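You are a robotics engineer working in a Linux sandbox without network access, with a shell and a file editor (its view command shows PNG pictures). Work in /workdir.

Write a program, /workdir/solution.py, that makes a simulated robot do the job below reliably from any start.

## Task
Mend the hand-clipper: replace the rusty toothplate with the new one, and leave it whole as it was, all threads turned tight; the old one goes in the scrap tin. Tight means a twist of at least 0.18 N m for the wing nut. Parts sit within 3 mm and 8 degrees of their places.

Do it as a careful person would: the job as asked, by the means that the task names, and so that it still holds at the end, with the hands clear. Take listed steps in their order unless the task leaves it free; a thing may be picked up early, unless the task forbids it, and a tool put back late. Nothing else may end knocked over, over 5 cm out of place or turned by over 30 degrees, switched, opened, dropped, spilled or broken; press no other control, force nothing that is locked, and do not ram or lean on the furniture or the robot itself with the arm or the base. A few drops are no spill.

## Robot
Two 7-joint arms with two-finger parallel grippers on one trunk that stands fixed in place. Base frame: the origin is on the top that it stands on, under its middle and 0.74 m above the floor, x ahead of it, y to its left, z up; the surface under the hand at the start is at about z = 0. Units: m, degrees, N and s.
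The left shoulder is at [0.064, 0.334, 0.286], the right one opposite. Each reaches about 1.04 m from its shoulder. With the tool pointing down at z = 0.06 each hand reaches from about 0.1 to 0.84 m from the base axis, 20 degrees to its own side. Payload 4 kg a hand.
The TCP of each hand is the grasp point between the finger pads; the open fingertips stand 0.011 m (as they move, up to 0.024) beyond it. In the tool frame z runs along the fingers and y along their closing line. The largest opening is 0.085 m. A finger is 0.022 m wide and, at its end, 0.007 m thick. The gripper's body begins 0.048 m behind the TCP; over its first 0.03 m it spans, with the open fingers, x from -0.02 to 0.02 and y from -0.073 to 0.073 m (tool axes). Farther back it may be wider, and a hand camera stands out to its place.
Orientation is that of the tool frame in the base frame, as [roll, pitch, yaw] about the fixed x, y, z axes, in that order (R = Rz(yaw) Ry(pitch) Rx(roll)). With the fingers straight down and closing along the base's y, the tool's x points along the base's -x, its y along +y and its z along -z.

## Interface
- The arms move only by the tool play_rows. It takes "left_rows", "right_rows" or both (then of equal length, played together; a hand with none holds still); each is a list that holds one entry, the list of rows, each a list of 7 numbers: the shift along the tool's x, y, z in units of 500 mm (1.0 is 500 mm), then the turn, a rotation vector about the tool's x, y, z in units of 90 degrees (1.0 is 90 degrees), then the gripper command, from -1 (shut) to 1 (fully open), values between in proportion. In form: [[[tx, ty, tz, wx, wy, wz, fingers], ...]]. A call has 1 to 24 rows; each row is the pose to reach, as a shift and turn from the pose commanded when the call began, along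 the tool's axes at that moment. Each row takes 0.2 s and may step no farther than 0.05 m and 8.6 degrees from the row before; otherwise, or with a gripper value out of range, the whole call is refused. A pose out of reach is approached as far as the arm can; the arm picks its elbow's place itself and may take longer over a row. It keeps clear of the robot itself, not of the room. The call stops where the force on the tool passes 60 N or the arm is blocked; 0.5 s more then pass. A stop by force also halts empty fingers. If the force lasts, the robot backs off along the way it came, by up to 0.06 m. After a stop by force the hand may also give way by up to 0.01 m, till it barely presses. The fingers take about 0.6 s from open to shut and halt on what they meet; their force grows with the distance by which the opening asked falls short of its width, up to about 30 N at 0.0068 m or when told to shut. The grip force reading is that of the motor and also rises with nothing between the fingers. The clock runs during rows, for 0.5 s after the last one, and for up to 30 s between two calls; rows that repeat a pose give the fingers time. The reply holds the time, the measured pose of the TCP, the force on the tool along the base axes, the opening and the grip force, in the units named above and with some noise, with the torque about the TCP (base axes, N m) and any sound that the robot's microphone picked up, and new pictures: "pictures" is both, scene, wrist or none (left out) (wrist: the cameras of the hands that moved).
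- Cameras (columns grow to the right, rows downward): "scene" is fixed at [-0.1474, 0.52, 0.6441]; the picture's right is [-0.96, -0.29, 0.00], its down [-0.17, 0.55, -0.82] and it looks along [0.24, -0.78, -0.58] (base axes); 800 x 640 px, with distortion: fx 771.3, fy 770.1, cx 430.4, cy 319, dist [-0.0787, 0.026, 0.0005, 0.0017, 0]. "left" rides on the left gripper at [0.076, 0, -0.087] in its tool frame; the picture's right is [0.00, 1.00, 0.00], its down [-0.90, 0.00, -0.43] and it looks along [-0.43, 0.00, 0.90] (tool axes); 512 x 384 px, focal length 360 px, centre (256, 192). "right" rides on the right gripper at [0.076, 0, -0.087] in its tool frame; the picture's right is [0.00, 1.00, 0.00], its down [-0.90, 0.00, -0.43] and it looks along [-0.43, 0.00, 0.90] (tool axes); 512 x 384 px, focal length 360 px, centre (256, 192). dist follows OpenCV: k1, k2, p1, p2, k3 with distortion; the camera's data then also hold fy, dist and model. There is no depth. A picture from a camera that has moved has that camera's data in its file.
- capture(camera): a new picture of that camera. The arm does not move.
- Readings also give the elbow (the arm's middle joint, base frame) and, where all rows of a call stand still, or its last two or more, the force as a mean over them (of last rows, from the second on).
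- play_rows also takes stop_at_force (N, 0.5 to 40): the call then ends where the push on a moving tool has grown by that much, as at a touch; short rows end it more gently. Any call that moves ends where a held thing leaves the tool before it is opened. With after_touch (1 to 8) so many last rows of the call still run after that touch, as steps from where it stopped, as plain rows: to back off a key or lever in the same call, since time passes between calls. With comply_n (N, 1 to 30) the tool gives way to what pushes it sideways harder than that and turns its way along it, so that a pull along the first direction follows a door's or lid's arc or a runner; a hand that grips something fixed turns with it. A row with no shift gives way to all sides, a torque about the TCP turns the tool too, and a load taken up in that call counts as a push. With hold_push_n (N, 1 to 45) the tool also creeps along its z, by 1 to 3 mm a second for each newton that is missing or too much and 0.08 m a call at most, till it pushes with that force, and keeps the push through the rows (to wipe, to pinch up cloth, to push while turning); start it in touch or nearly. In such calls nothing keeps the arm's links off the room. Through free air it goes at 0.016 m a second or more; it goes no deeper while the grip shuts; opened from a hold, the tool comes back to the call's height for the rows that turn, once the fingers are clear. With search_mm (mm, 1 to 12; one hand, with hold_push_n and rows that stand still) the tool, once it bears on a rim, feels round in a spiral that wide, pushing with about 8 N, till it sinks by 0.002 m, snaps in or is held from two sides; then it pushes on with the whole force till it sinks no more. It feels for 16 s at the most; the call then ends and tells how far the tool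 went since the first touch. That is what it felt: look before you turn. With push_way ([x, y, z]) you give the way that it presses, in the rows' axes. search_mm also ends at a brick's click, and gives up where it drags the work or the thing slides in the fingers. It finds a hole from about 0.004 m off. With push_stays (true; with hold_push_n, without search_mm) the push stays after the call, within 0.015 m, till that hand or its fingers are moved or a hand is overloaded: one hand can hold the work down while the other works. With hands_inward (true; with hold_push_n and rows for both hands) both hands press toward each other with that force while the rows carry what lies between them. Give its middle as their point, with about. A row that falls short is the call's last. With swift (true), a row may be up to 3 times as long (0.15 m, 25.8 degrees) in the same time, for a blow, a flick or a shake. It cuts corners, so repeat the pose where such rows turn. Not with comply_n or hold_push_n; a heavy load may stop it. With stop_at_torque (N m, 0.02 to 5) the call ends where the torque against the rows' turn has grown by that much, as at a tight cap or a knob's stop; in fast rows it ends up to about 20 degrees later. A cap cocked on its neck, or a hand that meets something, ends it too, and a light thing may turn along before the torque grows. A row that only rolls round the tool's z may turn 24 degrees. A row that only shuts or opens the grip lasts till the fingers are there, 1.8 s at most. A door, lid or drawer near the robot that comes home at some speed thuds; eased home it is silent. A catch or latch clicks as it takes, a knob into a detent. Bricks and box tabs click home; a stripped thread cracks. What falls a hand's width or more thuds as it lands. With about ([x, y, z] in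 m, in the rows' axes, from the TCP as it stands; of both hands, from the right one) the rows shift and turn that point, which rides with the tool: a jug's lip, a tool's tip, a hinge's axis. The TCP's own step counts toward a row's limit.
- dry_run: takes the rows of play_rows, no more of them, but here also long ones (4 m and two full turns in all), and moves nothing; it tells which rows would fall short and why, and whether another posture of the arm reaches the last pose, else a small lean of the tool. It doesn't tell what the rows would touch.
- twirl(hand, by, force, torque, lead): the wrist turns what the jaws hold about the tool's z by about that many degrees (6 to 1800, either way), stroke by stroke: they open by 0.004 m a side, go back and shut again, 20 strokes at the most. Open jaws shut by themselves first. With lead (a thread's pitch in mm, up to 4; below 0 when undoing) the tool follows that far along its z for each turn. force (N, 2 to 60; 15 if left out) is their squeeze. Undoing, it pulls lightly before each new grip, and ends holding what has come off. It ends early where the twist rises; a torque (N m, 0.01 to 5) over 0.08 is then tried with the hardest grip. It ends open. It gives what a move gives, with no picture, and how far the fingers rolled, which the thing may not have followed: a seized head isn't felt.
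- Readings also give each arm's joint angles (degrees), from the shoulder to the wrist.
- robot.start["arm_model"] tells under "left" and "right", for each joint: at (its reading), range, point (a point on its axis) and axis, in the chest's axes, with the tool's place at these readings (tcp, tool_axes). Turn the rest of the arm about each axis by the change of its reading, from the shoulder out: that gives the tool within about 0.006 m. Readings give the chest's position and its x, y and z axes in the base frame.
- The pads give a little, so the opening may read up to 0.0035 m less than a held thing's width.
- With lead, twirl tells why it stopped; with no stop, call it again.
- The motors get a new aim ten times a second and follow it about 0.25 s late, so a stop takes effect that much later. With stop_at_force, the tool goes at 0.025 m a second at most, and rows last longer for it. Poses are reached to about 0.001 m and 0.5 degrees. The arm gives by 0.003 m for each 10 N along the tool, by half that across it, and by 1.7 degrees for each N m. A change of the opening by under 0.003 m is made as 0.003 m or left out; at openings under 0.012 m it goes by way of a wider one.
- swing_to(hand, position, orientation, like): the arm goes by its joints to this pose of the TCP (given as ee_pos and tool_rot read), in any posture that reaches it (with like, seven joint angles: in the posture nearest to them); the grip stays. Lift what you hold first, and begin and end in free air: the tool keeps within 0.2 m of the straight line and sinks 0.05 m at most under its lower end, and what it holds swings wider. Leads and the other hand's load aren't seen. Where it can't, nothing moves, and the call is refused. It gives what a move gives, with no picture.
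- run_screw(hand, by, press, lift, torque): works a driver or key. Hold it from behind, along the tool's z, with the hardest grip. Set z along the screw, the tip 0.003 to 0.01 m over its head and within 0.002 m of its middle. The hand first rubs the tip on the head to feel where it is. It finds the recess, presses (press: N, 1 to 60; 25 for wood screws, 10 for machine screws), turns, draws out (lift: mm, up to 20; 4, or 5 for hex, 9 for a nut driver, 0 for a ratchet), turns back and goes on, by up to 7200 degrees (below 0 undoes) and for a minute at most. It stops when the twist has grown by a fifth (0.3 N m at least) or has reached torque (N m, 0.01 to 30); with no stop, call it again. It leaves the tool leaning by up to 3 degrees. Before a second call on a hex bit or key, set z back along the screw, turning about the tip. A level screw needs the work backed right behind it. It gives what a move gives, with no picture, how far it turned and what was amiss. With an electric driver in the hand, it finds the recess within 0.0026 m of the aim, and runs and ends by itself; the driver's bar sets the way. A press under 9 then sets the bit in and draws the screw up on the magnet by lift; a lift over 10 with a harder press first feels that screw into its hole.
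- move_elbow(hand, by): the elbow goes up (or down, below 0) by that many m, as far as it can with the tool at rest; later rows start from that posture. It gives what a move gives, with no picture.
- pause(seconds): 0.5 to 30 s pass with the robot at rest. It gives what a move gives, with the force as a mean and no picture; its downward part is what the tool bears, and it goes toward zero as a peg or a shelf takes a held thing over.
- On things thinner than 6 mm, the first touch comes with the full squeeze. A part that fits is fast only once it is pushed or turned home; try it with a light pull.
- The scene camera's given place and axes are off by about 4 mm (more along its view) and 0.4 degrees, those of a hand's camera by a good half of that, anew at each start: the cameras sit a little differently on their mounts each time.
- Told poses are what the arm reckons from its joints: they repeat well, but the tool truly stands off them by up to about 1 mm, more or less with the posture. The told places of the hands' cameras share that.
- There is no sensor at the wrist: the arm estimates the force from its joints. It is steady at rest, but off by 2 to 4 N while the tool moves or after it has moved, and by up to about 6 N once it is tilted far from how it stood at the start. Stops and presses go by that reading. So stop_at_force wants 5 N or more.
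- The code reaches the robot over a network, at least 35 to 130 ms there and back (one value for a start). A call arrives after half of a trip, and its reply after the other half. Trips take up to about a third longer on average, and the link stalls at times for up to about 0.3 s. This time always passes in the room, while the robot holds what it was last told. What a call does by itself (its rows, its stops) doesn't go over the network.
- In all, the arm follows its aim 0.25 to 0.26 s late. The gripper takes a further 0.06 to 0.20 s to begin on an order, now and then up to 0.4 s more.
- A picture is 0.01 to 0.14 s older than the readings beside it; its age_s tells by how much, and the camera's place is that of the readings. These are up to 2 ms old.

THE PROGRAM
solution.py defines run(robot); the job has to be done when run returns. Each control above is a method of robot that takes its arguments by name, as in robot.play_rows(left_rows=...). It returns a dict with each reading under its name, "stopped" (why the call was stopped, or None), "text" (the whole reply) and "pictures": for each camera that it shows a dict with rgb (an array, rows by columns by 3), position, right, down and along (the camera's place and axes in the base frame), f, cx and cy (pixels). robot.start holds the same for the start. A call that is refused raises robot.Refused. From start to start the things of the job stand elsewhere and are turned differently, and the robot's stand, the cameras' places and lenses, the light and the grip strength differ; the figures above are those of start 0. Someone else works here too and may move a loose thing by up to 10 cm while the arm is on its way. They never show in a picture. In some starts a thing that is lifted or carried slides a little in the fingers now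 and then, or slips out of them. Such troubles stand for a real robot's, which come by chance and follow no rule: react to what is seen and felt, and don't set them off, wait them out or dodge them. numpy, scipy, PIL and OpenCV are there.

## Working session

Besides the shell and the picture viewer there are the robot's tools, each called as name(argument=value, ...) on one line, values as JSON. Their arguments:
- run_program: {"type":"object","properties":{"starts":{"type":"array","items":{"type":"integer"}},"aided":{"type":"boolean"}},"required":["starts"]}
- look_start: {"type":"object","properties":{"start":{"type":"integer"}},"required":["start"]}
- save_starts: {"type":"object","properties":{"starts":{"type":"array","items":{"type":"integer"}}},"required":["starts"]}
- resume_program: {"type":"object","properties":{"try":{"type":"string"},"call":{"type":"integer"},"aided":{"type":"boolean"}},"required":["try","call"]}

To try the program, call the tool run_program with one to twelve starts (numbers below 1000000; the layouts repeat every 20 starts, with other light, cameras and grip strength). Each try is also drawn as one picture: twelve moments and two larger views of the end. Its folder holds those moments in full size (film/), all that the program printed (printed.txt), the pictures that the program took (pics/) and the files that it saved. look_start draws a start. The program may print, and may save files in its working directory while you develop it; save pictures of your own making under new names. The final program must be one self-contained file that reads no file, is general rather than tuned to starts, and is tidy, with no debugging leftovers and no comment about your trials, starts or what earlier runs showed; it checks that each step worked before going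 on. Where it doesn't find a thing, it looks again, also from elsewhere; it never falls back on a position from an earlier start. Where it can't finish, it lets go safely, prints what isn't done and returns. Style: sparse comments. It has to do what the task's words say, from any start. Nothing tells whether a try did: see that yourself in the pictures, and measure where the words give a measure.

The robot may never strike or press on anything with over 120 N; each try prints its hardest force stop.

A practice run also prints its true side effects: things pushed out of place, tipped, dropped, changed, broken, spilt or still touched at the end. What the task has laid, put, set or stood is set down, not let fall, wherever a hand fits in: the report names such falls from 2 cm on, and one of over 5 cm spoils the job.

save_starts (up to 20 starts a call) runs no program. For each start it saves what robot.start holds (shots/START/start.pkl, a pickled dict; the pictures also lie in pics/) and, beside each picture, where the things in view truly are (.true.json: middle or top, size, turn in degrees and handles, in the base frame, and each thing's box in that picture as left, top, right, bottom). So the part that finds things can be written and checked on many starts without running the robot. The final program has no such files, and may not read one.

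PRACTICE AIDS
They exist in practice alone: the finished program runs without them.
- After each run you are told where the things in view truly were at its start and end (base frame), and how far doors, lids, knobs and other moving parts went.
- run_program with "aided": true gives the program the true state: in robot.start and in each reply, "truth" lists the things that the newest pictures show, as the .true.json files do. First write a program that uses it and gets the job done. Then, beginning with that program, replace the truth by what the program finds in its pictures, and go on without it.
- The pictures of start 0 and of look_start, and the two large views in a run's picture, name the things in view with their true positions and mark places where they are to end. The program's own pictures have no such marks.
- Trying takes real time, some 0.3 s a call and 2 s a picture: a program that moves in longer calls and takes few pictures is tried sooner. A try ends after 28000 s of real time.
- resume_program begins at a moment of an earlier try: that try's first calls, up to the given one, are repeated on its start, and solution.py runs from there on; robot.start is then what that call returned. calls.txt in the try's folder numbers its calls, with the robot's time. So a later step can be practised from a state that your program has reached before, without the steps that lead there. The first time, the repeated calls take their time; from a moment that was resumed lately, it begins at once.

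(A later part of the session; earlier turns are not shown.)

```bash
cd /workdir; wc -l src/*.py; cat src/a_geometry.py src/b_vision.py
```

```text
  162 src/a_geometry.py
  253 src/b_vision.py
   40 src/c_models.py
  166 src/d_arm.py
  100 src/e_bench.py
   74 src/f1_parts.py
  109 src/f2_move.py
  199 src/f3_find.py
  135 src/f4_hand.py
  287 src/g_job.py
 1525 total
"""Mend the hand-clipper. Lengths are in mm and angles in degrees, except at the robot's interface."""
import copy
import itertools

import cv2
import numpy as np
from scipy import ndimage
from scipy.spatial import ConvexHull
from scipy.spatial.transform import Rotation

UP = np.array([0.0, 0.0, 1.0])
inv = np.linalg.inv
norm = np.linalg.norm


def unit(v):
    return v / np.maximum(norm(v, axis=-1, keepdims=True), 1e-9)


def wrap(angle):
    return (angle + 180) % 360 - 180


def turn(vector):
    return Rotation.from_rotvec(vector, degrees=True).as_matrix()


def rotvec(R):
    return Rotation.from_matrix(R[:3, :3]).as_rotvec(degrees=True)


def pose(p=(0, 0, 0), R=np.eye(3)):
    T = np.eye(4)
    T[:3, :3], T[:3, 3] = R[:3, :3], p
    return T


def flat(x, y, z=0.0, yaw=0.0):
    return pose((x, y, z), turn(UP * yaw))


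def about(point, R):
    return pose(point, R) @ pose(-point)


def raised(T, dz):
    return flat(0, 0, dz) @ T


def apply(T, points):
    return np.asarray(points, float) @ T[:3, :3].T + T[:3, 3]


def yaw_of(T):
    return np.degrees(np.arctan2(T[1, 0] - T[0, 1], T[0, 0] + T[1, 1]))


def angle(a, b):
    return np.degrees(np.arctan2(norm(np.cross(a, b)), np.dot(a, b)))


def tilt_of(T):
    return angle(T[:3, 2], UP)


def align(a, b):
    """The least turn that takes direction a to b."""
    axis = np.cross(a, b)
    if norm(axis) < 1e-6:
        axis = np.cross(a, np.eye(3)[np.argmin(np.abs(a))])
    return turn(unit(axis) * angle(a, b))


def box(x0, x1, y0, y1, z0, z1):
    return np.array([(x, y, z) for x in (x0, x1) for y in (y0, y1) for z in (z0, z1)], float)


def circle(x, y, z, r, n=24):
    a = np.arange(n) * 2 * np.pi / n
    return np.c_[x + r * np.cos(a), y + r * np.sin(a), np.full(n, z)]


def cylinder(x, y, r, z0, z1, n=24):
    return np.vstack([circle(x, y, z0, r, n), circle(x, y, z1, r, n)])


def rod(nodes, z, r, tall=None):
    nodes, solids = np.array([(x, y, z) for x, y in nodes], float), []
    ring = circle(0, 0, 0, 1, 12)
    for a, b in zip(nodes, nodes[1:]):
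        section = np.outer(ring[:, 0], unit(np.cross(b - a, UP))) * r + np.outer(ring[:, 1], UP) * (tall or r)
        solids.append(np.vstack([a + section, b + section]))
    return solids


def pair(solid, axis=0):
    return [solid, solid * np.where(np.arange(3) == axis, -1, 1)]


class Shape:
    """Convex solids, and marks: outlines of holes or print, anticlockwise as seen from outside."""

    def __init__(self, solids, marks=(), step=1.5):
        self.solids = [np.asarray(s, float) for s in solids]
        hulls = [ConvexHull(s) for s in self.solids]
        faces = [np.unique(h.equations.round(5), axis=0) for h in hulls]
        self.planes = np.vstack(faces)
        self.first = np.cumsum([0] + [len(f) for f in faces[:-1]])
        self.corners = np.vstack(self.solids)
        self.low, self.high = self.corners.min(0), self.corners.max(0)
        self.middle = (self.low + self.high) / 2
        self.radius = norm(self.corners - self.middle, axis=1).max()
        self.inner = np.vstack([(s + s.mean(0)) / 2 for s in self.solids])
        vertices = np.vstack([self.corners, *marks])
        edges, start = [], 0
        for k, hull in enumerate(hulls):
            normals = hull.equations[:, :3]
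            for i, others in enumerate(hull.neighbors):
                for corner, j in enumerate(others):
                    if i < j and normals[i] @ normals[j] < 0.9999:
                        edges.append([*(start + np.delete(hull.simplices[i], corner)), k, *normals[i], *normals[j]])
            start += len(hull.points)
        for mark in marks:
            normal = unit(np.cross(mark[1] - mark[0], mark[2] - mark[1]))
            edges += [[start + i, start + (i + 1) % len(mark), -1, *normal, *normal] for i in range(len(mark))]
            start += len(mark)
        edges = np.array(edges)
        ends = edges[:, :2].astype(int)
        spans = vertices[ends[:, 1]] - vertices[ends[:, 0]]
        counts = np.maximum(np.round(norm(spans, axis=1) / step), 1).astype(int)
        which = np.repeat(np.arange(len(edges)), counts)
        share = np.concatenate([(np.arange(c) + 0.5) / c for c in counts])
        points = vertices[ends[which, 0]] + spans[which] * share[:, None]
        n1, n2, owner = edges[which, 3:6], edges[which, 6:9], edges[which, 2]
        sharp = (n1 * n2).sum(1) < 0.6
        inward = np.where(sharp, -0.1, 0)[:, None]
        keep = (owner < 0) | ((self.depth(points + 0.3 * n1 + inward * n2) < 0) & (self.depth(points + 0.3 * n2 + inward * n1) < 0))
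        self.points, self.tangents, self.n1, self.n2 = points[keep], unit(spans[which])[keep], n1[keep], n2[keep]
        self.marked = owner[keep] < 0
        self.sharp = sharp[keep]
        self.length = (norm(spans, axis=1) / counts)[which][keep]
        self.bias = np.zeros(len(self.points))

    def depth(self, points):
        """How far inside each point lies; below 0 it is at least that far outside."""
        gaps = points @ self.planes[:, :3].T + self.planes[:, 3]
        return -np.maximum.reduceat(gaps, self.first, axis=1).min(1)

    def hides(self, points, eye, margin):
        a = points @ self.planes[:, :3].T + self.planes[:, 3] - margin
        slope = self.planes[:, :3] @ eye + self.planes[:, 3] - margin - a
        t = -a / np.where(np.abs(slope) < 1e-9, 1e-9, slope)
        enter = np.maximum.reduceat(np.where(slope < 0, t, 0), self.first, axis=1)
        leave = np.minimum.reduceat(np.where(slope < 0, 1, t), self.first, axis=1)
        return (np.maximum(enter, 0) < np.minimum(leave, 1)).any(1)

    def outline(self, eye):
        """Indices of the edge points that are seen from eye."""
        sight = unit(eye - self.points)
        a, b = (sight * self.n1).sum(1), (sight * self.n2).sum(1)
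        index = np.flatnonzero(np.where(self.marked, a > 0.25, (a * b < 0) | (self.sharp & (a > 0.12) & (b > 0.12))))
        return index[~self.hides(self.points[index], eye, -0.25)]


def finger_reach(width):
    """How far the fingertips stand beyond the TCP."""
    return np.sqrt(57.15 ** 2 - (width / 2 - 5.5) ** 2) - 32.5


def hand_solids(width):
    h, tip = width / 2, finger_reach(width)
    pad = box(-11, 11, h, h + 7.5, tip - 38, tip)
    finger = np.array([(x, h + y, tip + z) for x in (-13.5, 13.5) for y, z in ((6, -18), (12, -19), (32, -50), (24, -58), (2, -46))])
    link = np.array([(x, y, z) for x in (-19.5, 19.5) for y, z in ((h + 1, tip - 40), (h + 12, tip - 40), (6, -68), (20, -74))])
    strut = np.array([(x, y, z) for x in (-14, 14) for y, z in ((h + 20, tip - 48), (h + 32, tip - 48), (h + 32, -75), (28, -75))])
    return [s for solid in (pad, finger, link, strut) for s in pair(solid, 1)]


HANDS = {}


def hand_shape(width):
    width = round(width)
    if width not in HANDS:
        HANDS[width] = Shape(hand_solids(width), step=5)
    return HANDS[width]


def camera_pose(data):
    axes = np.stack([data['right'], data['down'], data['along']], 1)
    return pose(np.array(data['position']) * 1000, Rotation.from_matrix(axes).as_matrix())


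class Picture:
    def __init__(self, data, tool, width):
        self.told = camera_pose(data)
        self.place(np.eye(4))
        self.focal = np.array([data['f'], data.get('fy', data['f'])], float)
        self.centre = np.array([data['cx'], data['cy']], float)
        self.dist = np.array(data['dist'], float) if data.get('dist') is not None else np.zeros(5)
        self.rgb = np.asarray(data['rgb'])
        self.size = np.array(self.rgb.shape[1::-1])
        r, g, b = cv2.split(cv2.GaussianBlur(self.rgb.astype(np.float32), (0, 0), 0.7))
        light = (r + g + b) / 3 + 20
        self.features = cv2.merge([13 * np.sqrt(light), 130 * (r - b) / light, 130 * (r + b - 2 * g) / light * 0.7])
        r, g, b = np.log([r + 8, g + 8, b + 8])
        self.tint = cv2.GaussianBlur(cv2.merge([r - b, r + b - 2 * g, (r + g + b) / 3]), (0, 0), 0.8)
        self.tool, self.width, self.cached = tool, width, None

    def place(self, mount):
        self.camera = self.told @ mount
        self.eye, self.view = self.camera[:3, 3], inv(self.camera)

    def painted(self, mask):
        """The same view, showing only this mask."""
        other = copy.copy(self)
        other.features, other.cached = cv2.GaussianBlur(np.dstack([mask] * 3).astype(np.float32) * 40, (0, 0), 1.2), None
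        return other

    def project(self, points):
        local = apply(self.view, points)
        xy = local[..., :2] / np.maximum(local[..., 2:], 1)
        if self.dist.any():
            k1, k2, p1, p2, k3 = self.dist[:5]
            x, y = xy[..., 0], xy[..., 1]
            r2 = np.minimum(x * x + y * y, 1.2)
            gain = 1 + r2 * (k1 + r2 * (k2 + r2 * k3))
            xy = np.stack([x * gain + 2 * p1 * x * y + p2 * (r2 + 2 * x * x), y * gain + p1 * (r2 + 2 * y * y) + 2 * p2 * x * y], -1)
        return xy * self.focal + self.centre

    def ground(self, pixels, z):
        """Where the rays through these pixels meet the height z."""
        K = np.array([[self.focal[0], 0, self.centre[0]], [0, self.focal[1], self.centre[1]], [0, 0, 1]])
        xy = cv2.undistortPoints(np.reshape(pixels, (-1, 1, 2)).astype(float), K, self.dist)[:, 0]
        rays = np.c_[xy, np.ones(len(xy))] @ self.camera[:3, :3].T
        return (self.eye + rays * (z - self.eye[2]) / np.minimum(rays[:, 2:], -1e-3)).reshape(*np.shape(pixels)[:-1], 3)

    def spots(self, z):
        return self.ground(np.moveaxis(np.indices(self.size[::-1])[::-1], 0, 2), z)

    def scale(self, point):
        """mm for each pixel."""
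        return apply(self.view, point)[2] / self.focal[0]

    def inside(self, pixels, border=3):
        return ((pixels >= border) & (pixels < self.size - border)).all(-1)

    def sample(self, image, pixels):
        pixels = pixels.astype(np.float32)
        return cv2.remap(image, pixels[..., 0], pixels[..., 1], cv2.INTER_LINEAR, borderMode=cv2.BORDER_REPLICATE)

    def cover(self, solids, T, grow):
        """The pixels that these solids take up."""
        mask = np.zeros(self.rgb.shape[:2], np.uint8)
        for solid in solids:
            points = apply(T, solid)
            if apply(self.view, points)[:, 2].min() > 5:
                cv2.fillConvexPoly(mask, cv2.convexHull(self.project(points).round().astype(np.int32)), 1)
        return cv2.dilate(mask, np.ones((2 * grow + 1,) * 2, np.uint8)) > 0

    def ridges(self):
        """For twelve directions, how well an edge near each pixel faces that way."""
        if self.cached is None:
            gx, gy = (cv2.Sobel(self.features, cv2.CV_32F, *d, scale=1 / 8) for d in ((1, 0), (0, 1)))
            a, b, energy = (cv2.GaussianBlur(v.sum(2), (0, 0), 0.7) for v in (gx * gx - gy * gy, 2 * gx * gy, gx * gx + gy * gy))
            facing = [np.maximum((a * np.cos(t) + b * np.sin(t)) / (energy + 30), 0) ** 3 for t in np.arange(12) * np.pi / 6]
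            self.cached = np.array([cv2.dilate(f.astype(np.float32), np.ones((3, 3), np.uint8)) for f in facing])
            self.cached -= 0.6 * self.cached.mean(0)
            self.cached[:, [0, -1]] = self.cached[:, :, [0, -1]] = 0
        return self.cached

    def edges(self, shape, T, others=(), clip=True):
        """The shape's visible edge points: their indices, places, pixels and normals in the picture."""
        index = shape.outline(apply(inv(T), self.eye))
        points = apply(T, shape.points[index])
        pixels = self.project(points)
        along = self.project(points + shape.tangents[index] @ T[:3, :3].T) - pixels
        seen = norm(along, axis=1) * norm(points - self.eye, axis=1) > 0.3 * self.focal[0]
        screens = [(s, S, -0.25) for s, S in others]
        if clip:
            seen &= self.inside(pixels)
            screens.append((hand_shape(self.width), self.tool, 1.0))
        for screen, S, margin in screens:
            S = inv(S)
            seen[seen] = ~screen.hides(apply(S, points[seen]), apply(S, self.eye), margin)
        index, normals = index[seen], unit(along[seen])[:, ::-1] * (-1, 1)
        return index, points[seen], pixels[seen] + normals * shape.bias[index, None], normals

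    def rate(self, shape, T, shifts):
        """Roughly how well the shape fits the picture at each of these shifts from T."""
        _, points, _, normals = self.edges(shape, T, clip=False)
        if len(points) < 12:
            return np.zeros(len(shifts))
        some = np.linspace(0, len(points) - 1, 80).astype(int)
        way = np.round(np.arctan2(normals[some, 1], normals[some, 0]) * 12 / np.pi).astype(int) % 12
        u = np.clip(self.project(points[some] + shifts[:, None]).round(), 0, self.size - 1).astype(int)
        return self.ridges()[way, u[..., 1], u[..., 0]].mean(1)

    def match(self, pixels, normals, reach):
        """For each edge point the offset to the likeliest edge in the picture, and that edge's quality."""
        n = int(np.ceil(2 * reach + 2)) * 2
        steps = np.arange(-n, n + 1) / 2
        line = pixels[:, None] + steps[None, :, None] * normals[:, None]
        side = np.c_[normals[:, 1], -normals[:, 0]][:, None] * 1.2
        left, mid, right = (self.sample(self.features, line + k * side) for k in (-1, 0, 1))
        profile = (left + mid + right) / 3
        across = norm(profile[:, 2:] - profile[:, :-2], axis=2)
        lengthwise = norm(left - right, axis=2)[:, 1:-1] / 2.4
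        quality = across ** 2 / (across ** 2 + 2 * lengthwise ** 2 + 6.0 ** 2)
        a, b, c = across[:, :-2], across[:, 1:-1], across[:, 2:]
        merit = np.where((b >= a) & (b > c), quality[:, 1:-1] * b ** 0.3, 0) * np.exp(-0.5 * (steps[2:-2] / reach) ** 2)
        rows, k = np.arange(len(pixels)), merit.argmax(1)
        a, b, c = a[rows, k], b[rows, k], c[rows, k]
        offsets = steps[2:-2][k] + np.clip(0.25 * (a - c) / np.minimum(a - 2 * b + c, -1e-6), -0.25, 0.25)
        return offsets, quality[:, 1:-1][rows, k] * (merit[rows, k] > 0)

    def jacobian(self, points, normals, pivot):
        """Pixels along the normals for each mm and degree that the points move about the pivot."""
        local = apply(self.view, points)
        n = normals * self.focal
        rate = (np.c_[n, -(n * local[:, :2]).sum(1) / local[:, 2]] / local[:, 2:]) @ self.view[:3, :3]
        return np.c_[rate, np.radians(np.cross(points - pivot, rate))]


def nudge(T, step, pivot):
    return pose(step[:3]) @ about(pivot, turn(step[3:])) @ T


def weigh(shape, index, offsets, quality, reach):
    return quality * shape.length[index] / (1 + (offsets / (0.6 * reach)) ** 2)


def fit(shape, T, pictures, slack, frame=None, others=(), reaches=(4, 2.5, 1.5, 1, 0.8)):
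    """Move the shape till its edges lie on the pictures'. slack: how far it is expected to go along and about frame's axes."""
    frame = pose(apply(T, shape.middle)) if frame is None else frame
    pivot, axes = frame[:3, 3], np.kron(np.eye(2), frame[:3, :3])
    stiffness, moved, score = np.diag(np.maximum(slack, 1e-3) ** -2.0), np.zeros(6), 0.0
    for reach in reaches:
        H, g, found, total = stiffness.copy(), -stiffness @ moved, 0.0, 10.0
        for picture in pictures:
            index, points, pixels, normals = picture.edges(shape, T, others)
            if len(index):
                offsets, quality = picture.match(pixels, normals, reach)
                J = picture.jacobian(points, normals, pivot) @ axes
                weights = weigh(shape, index, offsets, quality, reach)
                H += J.T @ (J * weights[:, None])
                g += J.T @ (weights * offsets)
                found += (shape.length[index] * quality * np.exp(-offsets ** 2 / 2)).sum()
                total += shape.length[index].sum()
        step = np.linalg.solve(H, g)
        T, moved, score = nudge(T, axes @ step, pivot), moved + step, found / total
    return T, score


def imprint(shape, T, picture, others):
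    """A copy of the shape with the edges just as this picture shows them."""
    index, _, pixels, normals = picture.edges(shape, T, others)
    seen = copy.copy(shape)
    seen.bias, seen.length = shape.bias.copy(), 0.15 * shape.length
    if len(index):
        offsets, quality = picture.match(pixels, normals, 1)
        good = (np.abs(offsets) < 1.5) & (quality > 0.3)
        seen.bias[index[good]], seen.length[index[good]] = offsets[good], (shape.length[index] * quality)[good]
    return seen


def sweep(shape, rest, picture, mask, keep, yaws=360, stride=2):
    """The likeliest poses of a shape that lies as in rest, with its middle on a pixel of the mask."""
    middle, guesses = apply(rest, shape.middle), []
    rest = flat(-middle[0], -middle[1]) @ rest
    pixels = np.argwhere(mask[::stride, ::stride])[:, ::-1] * stride
    if not len(pixels):
        return []
    spots = picture.ground(pixels, middle[2]) * (1, 1, 0)
    tiles = pixels // (36 * stride) @ (1, 100)
    for tile in np.unique(tiles):
        near, best = spots[tiles == tile], []
        centre = near.mean(0)
        distance = norm(picture.eye - centre)
        if distance < 900:
            for yaw in np.arange(0, yaws, np.clip(0.35 * stride * distance / shape.radius, 3, 15)):
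                scores = picture.rate(shape, flat(*centre, yaw) @ rest, near - centre)
                best.append((scores.max(), flat(*near[scores.argmax()], yaw) @ rest))
        guesses += sorted(best, key=lambda g: -g[0])[:3]
    return sorted(guesses, key=lambda g: -g[0])[:keep]


def triangulate(shape, T, pictures):
    """Moves the shape along the first camera's line of sight to where the others see it best."""
    shifts = np.outer(np.arange(-20, 21), unit(apply(T, shape.middle) - pictures[0].eye))
    return pose(shifts[sum(p.rate(shape, T, shifts) for p in pictures[1:]).argmax()]) @ T


def calibrate(shape, T, pictures, others):
    """The camera's true place on its mount, and with it that of a shape that stands on the table."""
    mount = np.eye(4)
    stiffness, moved = np.diag(np.array([3, 3, 3, 0.5, 0.5, 0.5, 20, 20, 5]) ** -2.0), np.zeros(9)
    for reach in (8, 6, 4, 4, 3, 2, 2, 1.5, 1, 1, 0.8, 0.8):
        H, g = stiffness.copy(), -stiffness @ moved
        for picture in pictures:
            picture.place(mount)
            index, points, pixels, normals = picture.edges(shape, T, [(other, T) for other in others])
            if len(index):
                offsets, quality = picture.match(pixels, normals, reach)
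                J = np.c_[-picture.jacobian(points, normals, picture.eye) @ np.kron(np.eye(2), picture.camera[:3, :3]),
                          picture.jacobian(points, normals, T[:3, 3])[:, [0, 1, 5]]]
                weights = weigh(shape, index, offsets, quality, reach) / 20
                H += J.T @ (J * weights[:, None])
                g += J.T @ (weights * offsets)
        step = np.linalg.solve(H, g)
        mount, moved = mount @ pose(step[:3], turn(step[3:6])), moved + step
        T = nudge(T, np.array([*step[6:8], 0, 0, 0, step[8]]), T[:3, 3])
    for picture in pictures:
        picture.place(mount)
    return mount, T
```

```bash
cd /workdir; cat src/c_models.py src/d_arm.py src/e_bench.py
```

```text
def bore(x, y, r, z0, z1):
    return [circle(x, y, z1, r, 16), circle(x, y, z0, r, 16)[::-1]]


def slab(half, y0, y1, z0, z1):
    return box(-half, half, y0, y1, z0, z1)


# The clipper's parts are drawn as assembled: origin on the table under the stud, y toward the teeth.
STUD_TOP, PIN_TOP = 78.0, 41.0
BLOCK = Shape(
    [slab(54.5, -143.8, 49.5, 0, 30), slab(24.1, -28.1, 24.7, 30, 35), slab(24.1, 23, 36.1, 30, 34.3),
     *pair(box(22.2, 43.8, -25.9, 1.9, 30, 37)), box(18, 43.8, -111.7, -94.2, 30, 41.5), box(-43.8, -18, -111.7, -94.2, 30, 35),
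     cylinder(0, 0, 2.9, 35, STUD_TOP, 12), *pair(cylinder(14, 16.8, 1.8, 35, PIN_TOP, 8)), cylinder(-9.9, -19.3, 1.8, 35, PIN_TOP, 8)],
    [circle(x, y, 30.3, 3.7, 16) for x in (-46, 46) for y in (38, -132)] + [circle(x, -12, 38.6, 3.8, 16) for x in (-34, 34)], step=2.5)
PLATE = Shape(
    [slab(21.1, 9.1, 24.9, 35, 37.7), slab(21.1, 24.9, 33.5, 35, 37.3), slab(5.7, 13.4, 23.3, 37.7, 49)],
    bore(14, 16.8, 2.8, 35, 37.7) + bore(-14, 16.8, 2.8, 35, 37.7))
HANDLE = Shape(
    [cylinder(0, 0, 9.2, 35, 40.8), slab(8, 4.5, 12.4, 38.5, 40.8), box(-16.9, 3.1, -34.2, -7.8, 35, 40.8),
     box(-16.9, -13.4, -26.1, -15.5, 40.8, 51.4),
     *rod([(-9.6, -31), (-16.9, -54.5), (-25.9, -80), (-30.9, -105.2), (-30.1, -127.4), (-25.9, -141.8)], 40.4, 4.45, 5.4),
     *rod([(-26, -70.3), (-34.8, -67.6), (-42.1, -58.4)], 40.9, 2.3)],
    bore(0, 0, 3.3, 35, 40.8) + bore(-10, -19.3, 2.6, 35, 40.8))
LEVER = Shape(
    [cylinder(0, 0, 10.1, 41.5, 47.9), *pair(box(7.2, 10.5, 3, 22.3, 41.5, 47.9)), box(-12.3, 16.6, -29.5, -8.2, 41.5, 44.5),
     slab(10.5, -13.5, -11.4, 44.5, 49), slab(10.5, -29.7, -27.5, 44.5, 49), box(13, 17.1, -26.1, -15.2, 44.5, 51.4),
     *rod([(11.6, -30), (19.2, -54.5), (28.2, -80), (33.1, -105.1), (32, -126.9), (28.1, -140)], 46.9, 4.45, 5.4)],
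    bore(0, 0, 3.3, 41.5, 47.9))
SPRING = Shape([cylinder(0, 0, 6, -12, 12, 16)[:, ::-1] + (0, -20.5, 50.5)])
COVER = Shape(
    [slab(21.5, -30, 26.9, 57.7, 62), *pair(box(18.8, 21.5, -30, 26.9, 40, 57.7)), slab(18.8, 24.5, 26.9, 40, 57.7)],
    bore(0, 0, 3.5, 57.7, 62) + [np.array([(-7, 14.3, 62), (7, 14.3, 62), (0, 23.8, 62)])])
WASHER = Shape([cylinder(0, 0, 10.2, 62, 69.8)], bore(0, 0, 3, 62, 69.8))
WING = [(6, 71.8), (13.7, 76), (16.1, 84.7), (15.6, 88.6), (9.1, 87.1), (6.2, 78.9)]
NUT = Shape([cylinder(0, 0, 7.2, 70, 78.9), *pair(np.array([(x, y, z) for x, z in WING for y in (-2, 2)]))], bore(0, 0, 3.1, 70, 78.9))
CLIPPER = Shape(BLOCK.solids[:6] + COVER.solids[:1] + HANDLE.solids[4:9] + LEVER.solids[7:], step=6)
TIN = Shape([slab(53, -41, 41, 0, 4), *pair(box(50, 55, -42.5, 42.5, 0, 24)), *pair(slab(55, 38, 42.5, 0, 24), 1)], step=4)


DOWN = np.diag([-1.0, 1.0, -1.0])
SHOULDERS = {'left': np.array([60.0, 330.0, 286.0]), 'right': np.array([60.0, -330.0, 286.0])}
UPPER_ARM, FOREARM, HAND = 420.8, 314.4, 309.5
LENS, GAZE = np.array([76.0, 0.0, -87.0]), 25.5


class Trouble(Exception):
    """A step went wrong, and may be tried again."""


class Slipped(Trouble):
    pass


def tool_pose(p, yaw, tilt=0.0):
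    """Fingers down; at yaw 0 they close along y with the camera toward -x. Tilt lowers the camera's side."""
    return pose(p, turn(UP * yaw) @ DOWN @ turn([0, -tilt, 0]))


def view_pose(target, yaw, distance, slant=GAZE):
    """The tool pose whose camera looks at the target, that many degrees off the vertical."""
    T = tool_pose((0, 0, 0), yaw, slant - GAZE)
    return pose(target - apply(T, LENS + turn([0, -GAZE, 0]) @ UP * distance), T)


def lean(T):
    return rotvec(align(-UP, T[:3, 2]))


def heading(T):
    return yaw_of(turn(-lean(T)) @ T[:3, :3] @ DOWN)


def headed(T, yaw):
    return pose(T[:3, 3], turn(lean(T)) @ turn(UP * yaw) @ DOWN)


def bearing(v):
    return np.degrees(np.arctan2(v[1], v[0]))


def posture(T):
    """The left arm with its elbow up: mm left to the ends of its reach, wrist roll, and elbow and wrist points."""
    shoulder, wrist = SHOULDERS['left'], apply(T, (0, 0, -HAND))
    line = wrist - shoulder
    d = np.clip(norm(line), 120, UPPER_ARM + FOREARM - 1)
    across = unit(np.cross(UP, line))
    elbow = shoulder + UPPER_ARM * turn(-across * np.degrees(np.arccos((UPPER_ARM ** 2 + d * d - FOREARM ** 2) / (2 * UPPER_ARM * d)))) @ unit(line)
    bend = np.cross(wrist - elbow, T[:3, 2])
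    bend = unit(bend * np.sign(bend @ across) + 20 * across)
    roll = wrap(180 + np.degrees(np.arctan2(np.cross(bend, T[:3, 1]) @ T[:3, 2], bend @ T[:3, 1])))
    room = min(norm(line) - 245, 722 - norm(line), norm(line[:2]) - 150, 5 * (112 - angle(wrist - elbow, T[:3, 2])))
    return room, roll, elbow, wrist


def between(A, B, spin, shares):
    a, b, yaw = lean(A), lean(B), heading(A)
    return [pose(A[:3, 3] + (B[:3, 3] - A[:3, 3]) * s, turn(a + (b - a) * s) @ turn(UP * (yaw + spin * s)) @ DOWN) for s in shares]


class Arm:
    def __init__(self, robot, side):
        self.robot, self.side, self.mount = robot, side, np.eye(4)
        self.read(robot.start)
        self.aim, self.opening = self.tool.copy(), self.width
        self.lens = inv(self.tool) @ camera_pose(robot.start['pictures'][side])

    def read(self, reply):
        def get(key):
            return np.array(reply[f'{self.side}_{key}'], float)
        self.tool = pose(get('ee_pos') * 1000, Rotation.from_euler('xyz', get('tool_rot'), degrees=True).as_matrix())
        self.width, self.joints = float(get('gripper_width')) * 1000, get('joint angles')
        self.force, self.torque, self.elbow = get('contact_force'), get('ft_torque'), get('elbow') * 1000
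        self.reply = reply

    @property
    def place(self):
        return self.tool

    def rows(self, poses, openings):
        steps = [inv(self.aim) @ T for T in poses]
        return {self.side + '_rows': [[[float(v) for v in (*S[:3, 3] / 500, *rotvec(S) / 90, np.clip(w / 42.5 - 1, -1, 1))]
                                       for S, w in zip(steps, openings)]]}

    def play(self, poses, openings=None, **options):
        """Returns None when the rows ran to their end, else 'touch', 'short' or 'blocked'."""
        openings = openings or [self.opening] * len(poses)
        for i in range(0, len(poses), 24):
            part = poses[i:i + 24]
            self.read(self.robot.play_rows(**self.rows(part, openings[i:i + 24]), **options))
            stopped, self.opening = self.reply['stopped'] or '', openings[i:i + 24][-1]
            if "row's line" in stopped:
                line = [T for A, B in zip([self.aim] + part, part) for T in between(A, B, wrap(heading(B) - heading(A)), np.linspace(0, 1, 11))]
                self.aim = min(line, key=lambda T: norm((T - self.tool)[:3] * (50, 50, 50, 1)))
                return 'touch'
            if stopped or 'out of reach' in self.reply['text']:
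                self.aim = self.tool.copy()
                if 'left the tool' in stopped:
                    raise Slipped('it slipped out of the fingers')
                return 'touch' if 'asked' in stopped else 'blocked' if stopped else 'short'
            self.aim = part[-1].copy()
        return None

    def spin(self, T):
        """The turn about the vertical to T that the wrist's range allows."""
        least = wrap(heading(T) - heading(self.aim))
        if self.side == 'right' or abs(least) < 25 and norm(T[:3, 3] - self.aim[:3, 3]) < 120:
            return least
        (_, now, _, wrist), (_, then, _, goal) = posture(self.aim), posture(T)
        now += 360 * round((self.joints[6] - now) / 360)
        now += wrap(bearing(goal - SHOULDERS['left']) - bearing(wrist - SHOULDERS['left']))
        rolls = {s: then + 360 * round((now - s - then) / 360) for s in (least, least - 360, least + 360)}
        return min(rolls, key=lambda s: abs(s) + 25 * max(abs(rolls[s]) - 175, 0))

    def move(self, T, opening=None, pace=40, spin=None, hold=0, **options):
        spin = self.spin(T) if spin is None else spin
        n = int(np.ceil(max(norm(T[:3, 3] - self.aim[:3, 3]) / pace, (abs(spin) + norm(lean(T) - lean(self.aim))) / 8, 1)))
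        poses = between(self.aim, T, spin, np.minimum(np.arange(1, n + hold + 1) / n, 1))
        return self.play(poses, None if opening is None else [opening] * len(poses), **options)

    def grip(self, opening):
        self.play([self.aim], [opening])

    def miss(self, T, point):
        return apply(T, point) - apply(self.tool, point)

    def settle(self, T, point=(0, 0, 0), within=0.4, tries=4):
        """Take out the arm's steady error at a point of the tool."""
        for _ in range(tries):
            if np.abs(self.miss(T, point)).max() <= within and norm(rotvec(inv(T) @ self.tool)) < 0.45:
                break
            error = inv(self.aim) @ self.tool
            self.aim = self.aim @ pose(0.7 * error[:3, 3], turn(0.7 * rotvec(error)))
            self.move(T, hold=1)

    def twist(self):
        """The torque about the vertical, as a mean at rest."""
        readings = []
        for _ in range(3):
            self.read(self.robot.pause(seconds=0.5))
            readings.append(self.torque[2])
        return np.mean(readings)

    def raise_elbow(self):
        self.read(self.robot.move_elbow(hand=self.side, by=0.3))

    def askew(self):
        """Whether the arm has left the posture that the plans reckon with."""
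        _, roll, elbow, _ = posture(self.tool)
        return norm(self.elbow - elbow) > 140 or abs(wrap(self.joints[6] - roll)) > 70

    def swing(self, T):
        _, roll, _, wrist = posture(T)
        like = [float(a) for a in (-bearing(wrist - SHOULDERS['left']), 20, 0, 60, 0, 100, roll)]
        orientation = Rotation.from_matrix(T[:3, :3]).as_euler('xyz', degrees=True).tolist()
        self.read(self.robot.swing_to(hand=self.side, position=(T[:3, 3] / 1000).tolist(), orientation=orientation, like=like))
        self.aim = T

    def picture(self):
        data = self.robot.capture(camera=self.side)['pictures'][self.side]
        self.tool = camera_pose(data) @ inv(self.lens)
        picture = Picture(data, self.tool, self.width)
        picture.place(self.mount)
        return picture


POLE = np.array([(0, 0, 110), (-54, 0, 310), (-215, 0, 900)], float)
ROBOT = [cylinder(0, 0, 52, 0, 90), box(-110, 77, -32, 32, 90, 112), *(np.vstack([circle(*a, 22), circle(*b, 22)]) for a, b in zip(POLE, POLE[1:])),
         cylinder(60, 330, 58, 0, 900), cylinder(60, -330, 62, 0, 900)]
BODY = Shape([cylinder(0, 0, 46, z - 30, z, 16) for z in range(-68, -310, -40)] + [box(40, 97, -49, 49, -117, -70)], step=8).points


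def hand_points(opening):
    return np.vstack([hand_shape(opening).points, BODY])


def strain(T):
    """Zero where the left arm holds this pose with ease; more near its limits, near the trunk or with a straight wrist."""
    room, roll, elbow, wrist = posture(T)
    forearm = elbow + np.linspace(0, 1, 12)[:, None] * (wrist - elbow)
    gap = norm(np.cross(forearm - POLE[0], unit(POLE[2] - POLE[0])), axis=1).min()
    bend = np.cross(unit(wrist - elbow), T[:3, 2]) @ unit(np.cross(UP, wrist - SHOULDERS['left']))
    return max(25 - room, 0) + max(abs(roll) - 165, 0) + max(100 - gap, 0) + 60 * max(0.3 - bend, 0) * (T[2, 2] > -0.94)


class Bench:
    """A map of the table: how high whatever stands on it may reach."""
    CELL, CORNER, SIZE, TALL = 3.0, np.array([-160.0, -560.0]), (300, 380), 300.0

    def __init__(self, pictures):
        tints = np.vstack([p.tint[::4, ::4].reshape(-1, 3) for p in pictures])
        self.wood = np.median(tints[tints[:, 0] > np.percentile(tints[:, 0], [10, 85]).mean()], 0)
        self.free, self.known = np.zeros((int(self.TALL) // 10, *self.SIZE), bool), np.zeros(self.SIZE, bool)
        self.centres = np.dstack([*np.indices(self.SIZE) * self.CELL + self.CORNER[:, None, None], np.zeros(self.SIZE)])
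        for picture in pictures:
            self.carve(picture)
        self.explain(ROBOT[:4], np.eye(4))

    def wooden(self, picture):
        warm, purple, light = np.moveaxis(picture.tint - self.wood, 2, 0)
        return (warm > -0.2) & (warm < 0.3) & (np.abs(purple) < 0.11) & (light > -0.9)

    def red(self, picture):
        warm, purple, _ = np.moveaxis(picture.tint - self.wood, 2, 0)
        return (warm > 0.1) & (purple > 0.4)

    def rusty(self, picture):
        warm, purple, _ = np.moveaxis(picture.tint - self.wood, 2, 0)
        return (warm > 0.2) & (purple > 0.08) & (warm - purple > -0.05)

    def blue(self, picture):
        return picture.tint[..., 0] - self.wood[0] < -0.8

    def carve(self, picture):
        """Wherever the camera sees the bare top, the way there is free."""
        bare = cv2.morphologyEx(self.wooden(picture).astype(np.uint8), cv2.MORPH_OPEN, np.ones((5, 5), np.uint8))
        _, labels, stats, _ = cv2.connectedComponentsWithStats(bare)
        free = (bare > 0) & (stats[:, cv2.CC_STAT_AREA] > 0.06 * bare.size)[labels]
        free &= ~picture.cover(hand_solids(picture.width), picture.tool, 2)
        free = cv2.copyMakeBorder(cv2.medianBlur(free.astype(np.uint8), 5)[1:-1, 1:-1], 1, 1, 1, 1, cv2.BORDER_CONSTANT)
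        for z in range(0, int(min(self.TALL, picture.eye[2] - 60)), 10):
            self.free[z // 10] |= picture.sample(free, picture.project(self.centres + UP * z)) > 0
        self.level()

    def level(self):
        """Builds up from the table what may be solid: a thing may lean, but nothing floats."""
        layer = foot = ~(self.free[0] | self.known)
        self.heights = np.zeros(self.SIZE, np.float32)
        for k, free in enumerate(self.free):
            layer = (self.widen(layer.astype(np.uint8), 6) > 0) & foot & ~free
            self.heights[layer] = 10 * (k + 1)

    def cells(self, points):
        return np.clip(((points[..., :2] - self.CORNER) / self.CELL).round().astype(int), 0, np.array(self.SIZE) - 1)

    def at(self, relief, points):
        i = self.cells(points)
        return relief[i[..., 0], i[..., 1]]

    def tops(self, solids):
        tops = np.zeros(self.SIZE, np.float32)
        for solid in sorted(solids, key=lambda s: s[:, 2].max()):
            cv2.fillConvexPoly(tops, cv2.convexHull(self.cells(solid)[:, ::-1].astype(np.int32)), float(solid[:, 2].max()))
        return tops

    def widen(self, relief, margin):
        return cv2.dilate(relief, cv2.getStructuringElement(cv2.MORPH_ELLIPSE, (2 * round(margin / self.CELL) + 1,) * 2))

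    def explain(self, solids, T):
        """A thing of known shape stands here, and is kept track of by itself from now on."""
        self.known |= self.widen(self.tops([apply(T, s) for s in solids]), 12) > 0
        self.level()

    def relief(self, things, margin):
        return self.widen(np.maximum(self.heights, self.tops(ROBOT + [apply(T, s) for shape, T in things for s in shape.solids])), margin)

    def clearance(self, relief, points):
        return (points[..., 2] - self.at(relief, points)).min()

    def odd(self, picture, z, grow=0):
        """Pixels that show something low other than the bare top."""
        mask = cv2.dilate((~self.wooden(picture)).astype(np.uint8), np.ones((2 * grow + 1,) * 2, np.uint8)) > 0
        low = self.at(cv2.dilate(cv2.erode(self.heights, np.ones((5, 5), np.uint8)), np.ones((9, 9), np.uint8)), picture.spots(z)) < z + 110
        return mask & low & ~picture.cover(hand_solids(picture.width), picture.tool, 3)
```

```bash
cd /workdir; cat src/f1_parts.py src/f2_move.py
```

```text
class Pinch:
    """A way to take a part: where the fingertips go, at which yaws, the part's width there and the opening for it."""

    def __init__(self, tip, yaws, width, opening):
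        self.tip, self.yaws, self.width, self.opening = np.array(tip, float), yaws, width, opening

    def grip(self, yaw, tilt=0):
        return tool_pose(self.tip + UP * 10 * abs(np.sin(np.radians(tilt))), yaw, tilt) @ flat(0, 0, -finger_reach(self.width))


class Part:
    """entry: how far over its seat its hole meets the stud or pins. The first pinch is the usual one; the others serve when it has fallen.
    turns, rolls: turns about z and x that leave it the same. play: by how much it may sit turned. bias: how far forward it is best seated."""

    def __init__(self, name, shape, entry, pinches, turns=(0,), rolls=(0,), play=6, bias=0.0):
        self.name, self.shape, self.entry, self.turns, self.rolls, self.play, self.bias = name, shape, entry, turns, rolls, play, bias
        self.usual, *self.others = [Pinch(*p) for p in pinches]
        self.pinch, self.held, self.carrier, self.offset = self.usual, shape, None, None
        self.fitted = self.faulty = self.lost = self.astray = self.slid = False
        self.failures = 0

    @property
    def place(self):
        return self.offset if self.carrier is None else self.carrier.place @ self.offset

    @property
    def middle(self):
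        return apply(self.place, self.shape.middle)

    def set(self, place, carrier=None):
        self.carrier, self.offset = carrier, place if carrier is None else inv(carrier.place) @ place

    def grips(self):
        """Ways to take it as it lies: how awkward each is, its pinch, and the tool's pose on the part."""
        for yaw, tilt in itertools.product(self.usual.yaws, (0,) if self.fitted else (0, -12, 12, -22, 22, -32, 32, -42)):
            yield abs(tilt) + 20 * bool(tilt), self.usual, self.usual.grip(yaw, tilt)
        for pinch in self.others if self.astray else ():
            for yaw, tilt, side, depth in itertools.product(pinch.yaws, range(-180, 180, 12), (-8, -4, 0, 4, 8), (2, 4, 7)):
                yield 90 - 6 * min(depth, 11 - abs(side)), pinch, tool_pose(pinch.tip, yaw, tilt) @ flat(side, 0, depth - finger_reach(pinch.width))

    def attitudes(self):
        """The ways it may lean, the likeliest first."""
        tilts = (15, 30) if self.shape.radius > 60 else (25, 180, 110, 55, 85, 145)
        leans = [(tilt, way) for tilt in tilts for way in range(0, 360 // len(self.turns), 45) if tilt < 180 or not way]
        return [np.eye(4)] + [pose(R=turn(turn(UP * way) @ (tilt, 0, 0))) for tilt, way in leans]

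    def righted(self, grip, pinch):
        """The most upright pose in which it can be laid down with this grip, by a hand at yaw 0."""
        hand = apply(grip, hand_points(pinch.opening))
        poses = [lying(self.shape, tool_pose((0, 0, 0), 0, tilt) @ inv(grip)) for tilt in range(-55, 45, 5)]
        T = min(poses, key=lambda T: tilt_of(T) + 30 * max(-1.5 - apply(T, hand)[:, 2].min(), 0))
        return T if tilt_of(T) > 10 else lying(self.shape, flat(0, 0, 0, yaw_of(T)))

    def turned(self, yaw, roll=0):
        return about(self.shape.middle, turn(UP * yaw) @ turn([roll, 0, 0]))

    def sits(self, seat, high=2.0):
        off = inv(seat) @ self.place
        gap, yaw = apply(off, self.shape.middle) - self.shape.middle, min(abs(wrap(yaw_of(off) - t)) for t in self.turns)
        return norm(gap[:2]) < 2.7 and abs(gap[2]) < high and tilt_of(off) < 7 and yaw < self.play


def lying(shape, T, z=0.0):
    return raised(T, z - apply(T, shape.corners)[:, 2].min())


def centred(shape, T, spot):
    return flat(*(spot - apply(T, shape.middle))[:2]) @ T


def toothplate(name):
    return Part(name, PLATE, 6, [((0, 18.4, 40.5), (270, 90), 11.6, 24), ((0, 20, 36.4), (90, 270), 42.2, 56), ((0, 21.3, 36.4), (0, 180), 24.4, 38)], bias=1.0)


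LOOSE = 19  # a loose thing may have been moved anywhere
SURVEY = [(380, 0, 400, 0, -15), (400, 230, 400, 30, -15), (350, 200, 400, 180, 0), (330, 20, 400, 180, -5),
          (450, -110, 370, 180, -12), (300, -130, 400, 180, -10), (240, -120, 400, 90, -22)]


class Mover:
    """Knows the things on the bench, and steers the left hand between them."""

    def __init__(self, robot):
        self.arm, self.idle = Arm(robot, 'left'), Arm(robot, 'right')
        every = range(0, 360, 30)
        self.nut = Part('wing nut', NUT, 8, [((0, 0, 72.5), (0, 180), 14, 45), ((0, 0, 84.5), (90, 270), 32, 46), ((0, 0, 74.5), (0, 180), 14, 28)], (0, 180), play=180)
        self.washer = Part('washer', WASHER, 16, [((0, 0, 63.4), every, 20, 34), ((0, 0, 65.9), every, 20, 30)], every, (0, 180), play=180)
        self.cover = Part('head cover', COVER, 20.3, [((0, 0, 50), (90, 270), 42.8, 57), ((0, 0, 53), (90, 270), 42.8, 57), ((0, -1.5, 58), (0, 180), 56.9, 72)], bias=0.5)
        self.spring = Part('spring', SPRING, 7, [((0, -20.5, 52.3), (90, 270), 24, 33), ((0, -20.5, 50.5), (0, 180), 12, 24)], (0, 180), range(0, 360, 5), play=10)
        self.lever = Part('finger lever', LEVER, 36.5, [((17.2, -48, 42.9), (287.3,), 9.3, 20), ((22.7, -64, 46.9), (289.4, 109.4), 9.3, 20)])
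        self.handle = Part('thumb handle', HANDLE, 43, [((-14.5, -47, 36.5), (252.7,), 9.3, 20), ((-18.8, -60, 40.4), (250.6, 70.6), 9.3, 20)], bias=-0.7)
        self.old, self.new = toothplate('rusty toothplate'), toothplate('new toothplate')
        self.parts = [self.nut, self.washer, self.cover, self.lever, self.spring, self.handle, self.old, self.new]
        self.bench = self.block = self.tin = None
        self.tours = 0

    def cargo(self):
        return [p for p in self.parts if p.carrier is self.arm or p.carrier and p.carrier.carrier is self.arm]

    def things(self, *skip):
        things = [(BLOCK, self.block), (TIN, self.tin)] + [(p.shape, p.place) for p in self.parts if p not in skip]
        return [(shape, T) for shape, T in things if T is not None]

    def body(self, opening):
        """Points of the hand and of what it holds, in the tool's frame."""
        return np.vstack([hand_points(opening)] + [apply(inv(self.arm.tool) @ p.place, p.shape.points) for p in self.cargo()])

    def go(self, T, opening=None, **options):
        if self.arm.move(T, opening, **options):
            raise Trouble('the arm did not get where it was sent')

    def limber(self):
        """Brings the elbow up, and the whole arm back to its usual posture if need be."""
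        arm = self.arm
        arm.raise_elbow()
        if arm.askew():
            for z in (200, 300, 400):
                arm.move(raised(arm.aim, max(z - arm.aim[2, 3], 0)))
                arm.raise_elbow()
            if arm.askew() and arm.aim[2, 3] > 150:
                arm.swing(tool_pose((350, 50, 430), 60))

    def routes(self, T):
        """Ways to T as a first pose and legs with their turns: straight, or ever higher, turning on the way or at one point of it."""
        start, spin = self.arm.aim, self.arm.spin(T)
        yield start, [(T, spin)]
        for z in np.arange(max(start[2, 3], T[2, 3]), 430, 14):
            A, B = raised(start, z - start[2, 3]), raised(T, z - T[2, 3])
            yield A, [(B, spin)]
            for via in (A, B, tool_pose((320, 0, z), 0)):
                yield A, [(headed(via, heading(A)), 0), (headed(via, heading(B)), spin), (B, 0)]

    def travel(self, T, opening=None):
        arm = self.arm
        relief, body = np.maximum(self.bench.relief(self.things(*self.cargo()), 12), LOOSE), self.body(opening or arm.width)
        for first, legs in self.routes(T):
            poses = (P for A, (B, spin) in zip([first] + [B for B, _ in legs], legs) for P in between(A, B, spin, np.linspace(0, 1, 30)))
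            if all(self.bench.clearance(relief, apply(P, body)) > 8 for P in poses):
                break
        else:
            raise Trouble('there is no free way')
        if first[2, 3] > arm.aim[2, 3] + 1:
            self.go(first)
        if opening and opening < arm.opening:
            arm.grip(opening)
        for B, spin in legs + [(T, 0)]:
            if not np.allclose(B, arm.aim, atol=0.01):
                self.go(B, opening, spin=spin)

    def hardship(self, T, relief, body, gap=0.5):
        return strain(T) + 20 * np.clip(gap - self.bench.clearance(relief, apply(T, body)), 0, 50)

    def hover(self, T, least, openings=(None,)):
        """Go to the lowest roomy place over T."""
        relief = self.bench.relief(self.things(*self.cargo()), 12)
        for height in range(least, 300, 15):
            for opening in openings:
                if self.bench.clearance(relief, apply(raised(T, height), self.body(opening or self.arm.width))) > 8:
                    return self.travel(raised(T, height), opening)
        raise Trouble('there is no room for the hand')

    def view(self, target, distance, yaw=None):
        """A picture of the target, from the handiest side or from about that yaw."""
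        relief, body = self.bench.relief(self.things(*self.cargo()), 18), self.body(85)
        yaw = heading(self.arm.aim) if yaw is None else yaw
        options = [(abs(wrap(y - yaw)) / 4 + abs(slant - GAZE) + far / 2, view_pose(target, y, distance + far, slant))
                   for y in range(0, 360, 15) for slant in (GAZE, 12, 0, 38, 50) for far in (0, 50, 120)]
        T = min(options, key=lambda o: o[0] + 3 * self.hardship(o[1], relief, body, 12))[1]
        self.travel(T, None if self.cargo() else 85)
        return self.arm.picture()

    def tour(self):
        arm, pictures, shift = self.arm, [], (0, 30, -30)[self.tours % 3]
        self.tours += 1
        if arm.aim[2, 3] < 339:
            arm.move(raised(arm.aim, 340 - arm.aim[2, 3]))
        for x, y, z, yaw, tilt in SURVEY:
            arm.move(tool_pose((x + shift, y - shift, z), yaw, tilt), None if self.cargo() else 85)
            arm.raise_elbow()
            pictures.append(arm.picture())
        return pictures
```

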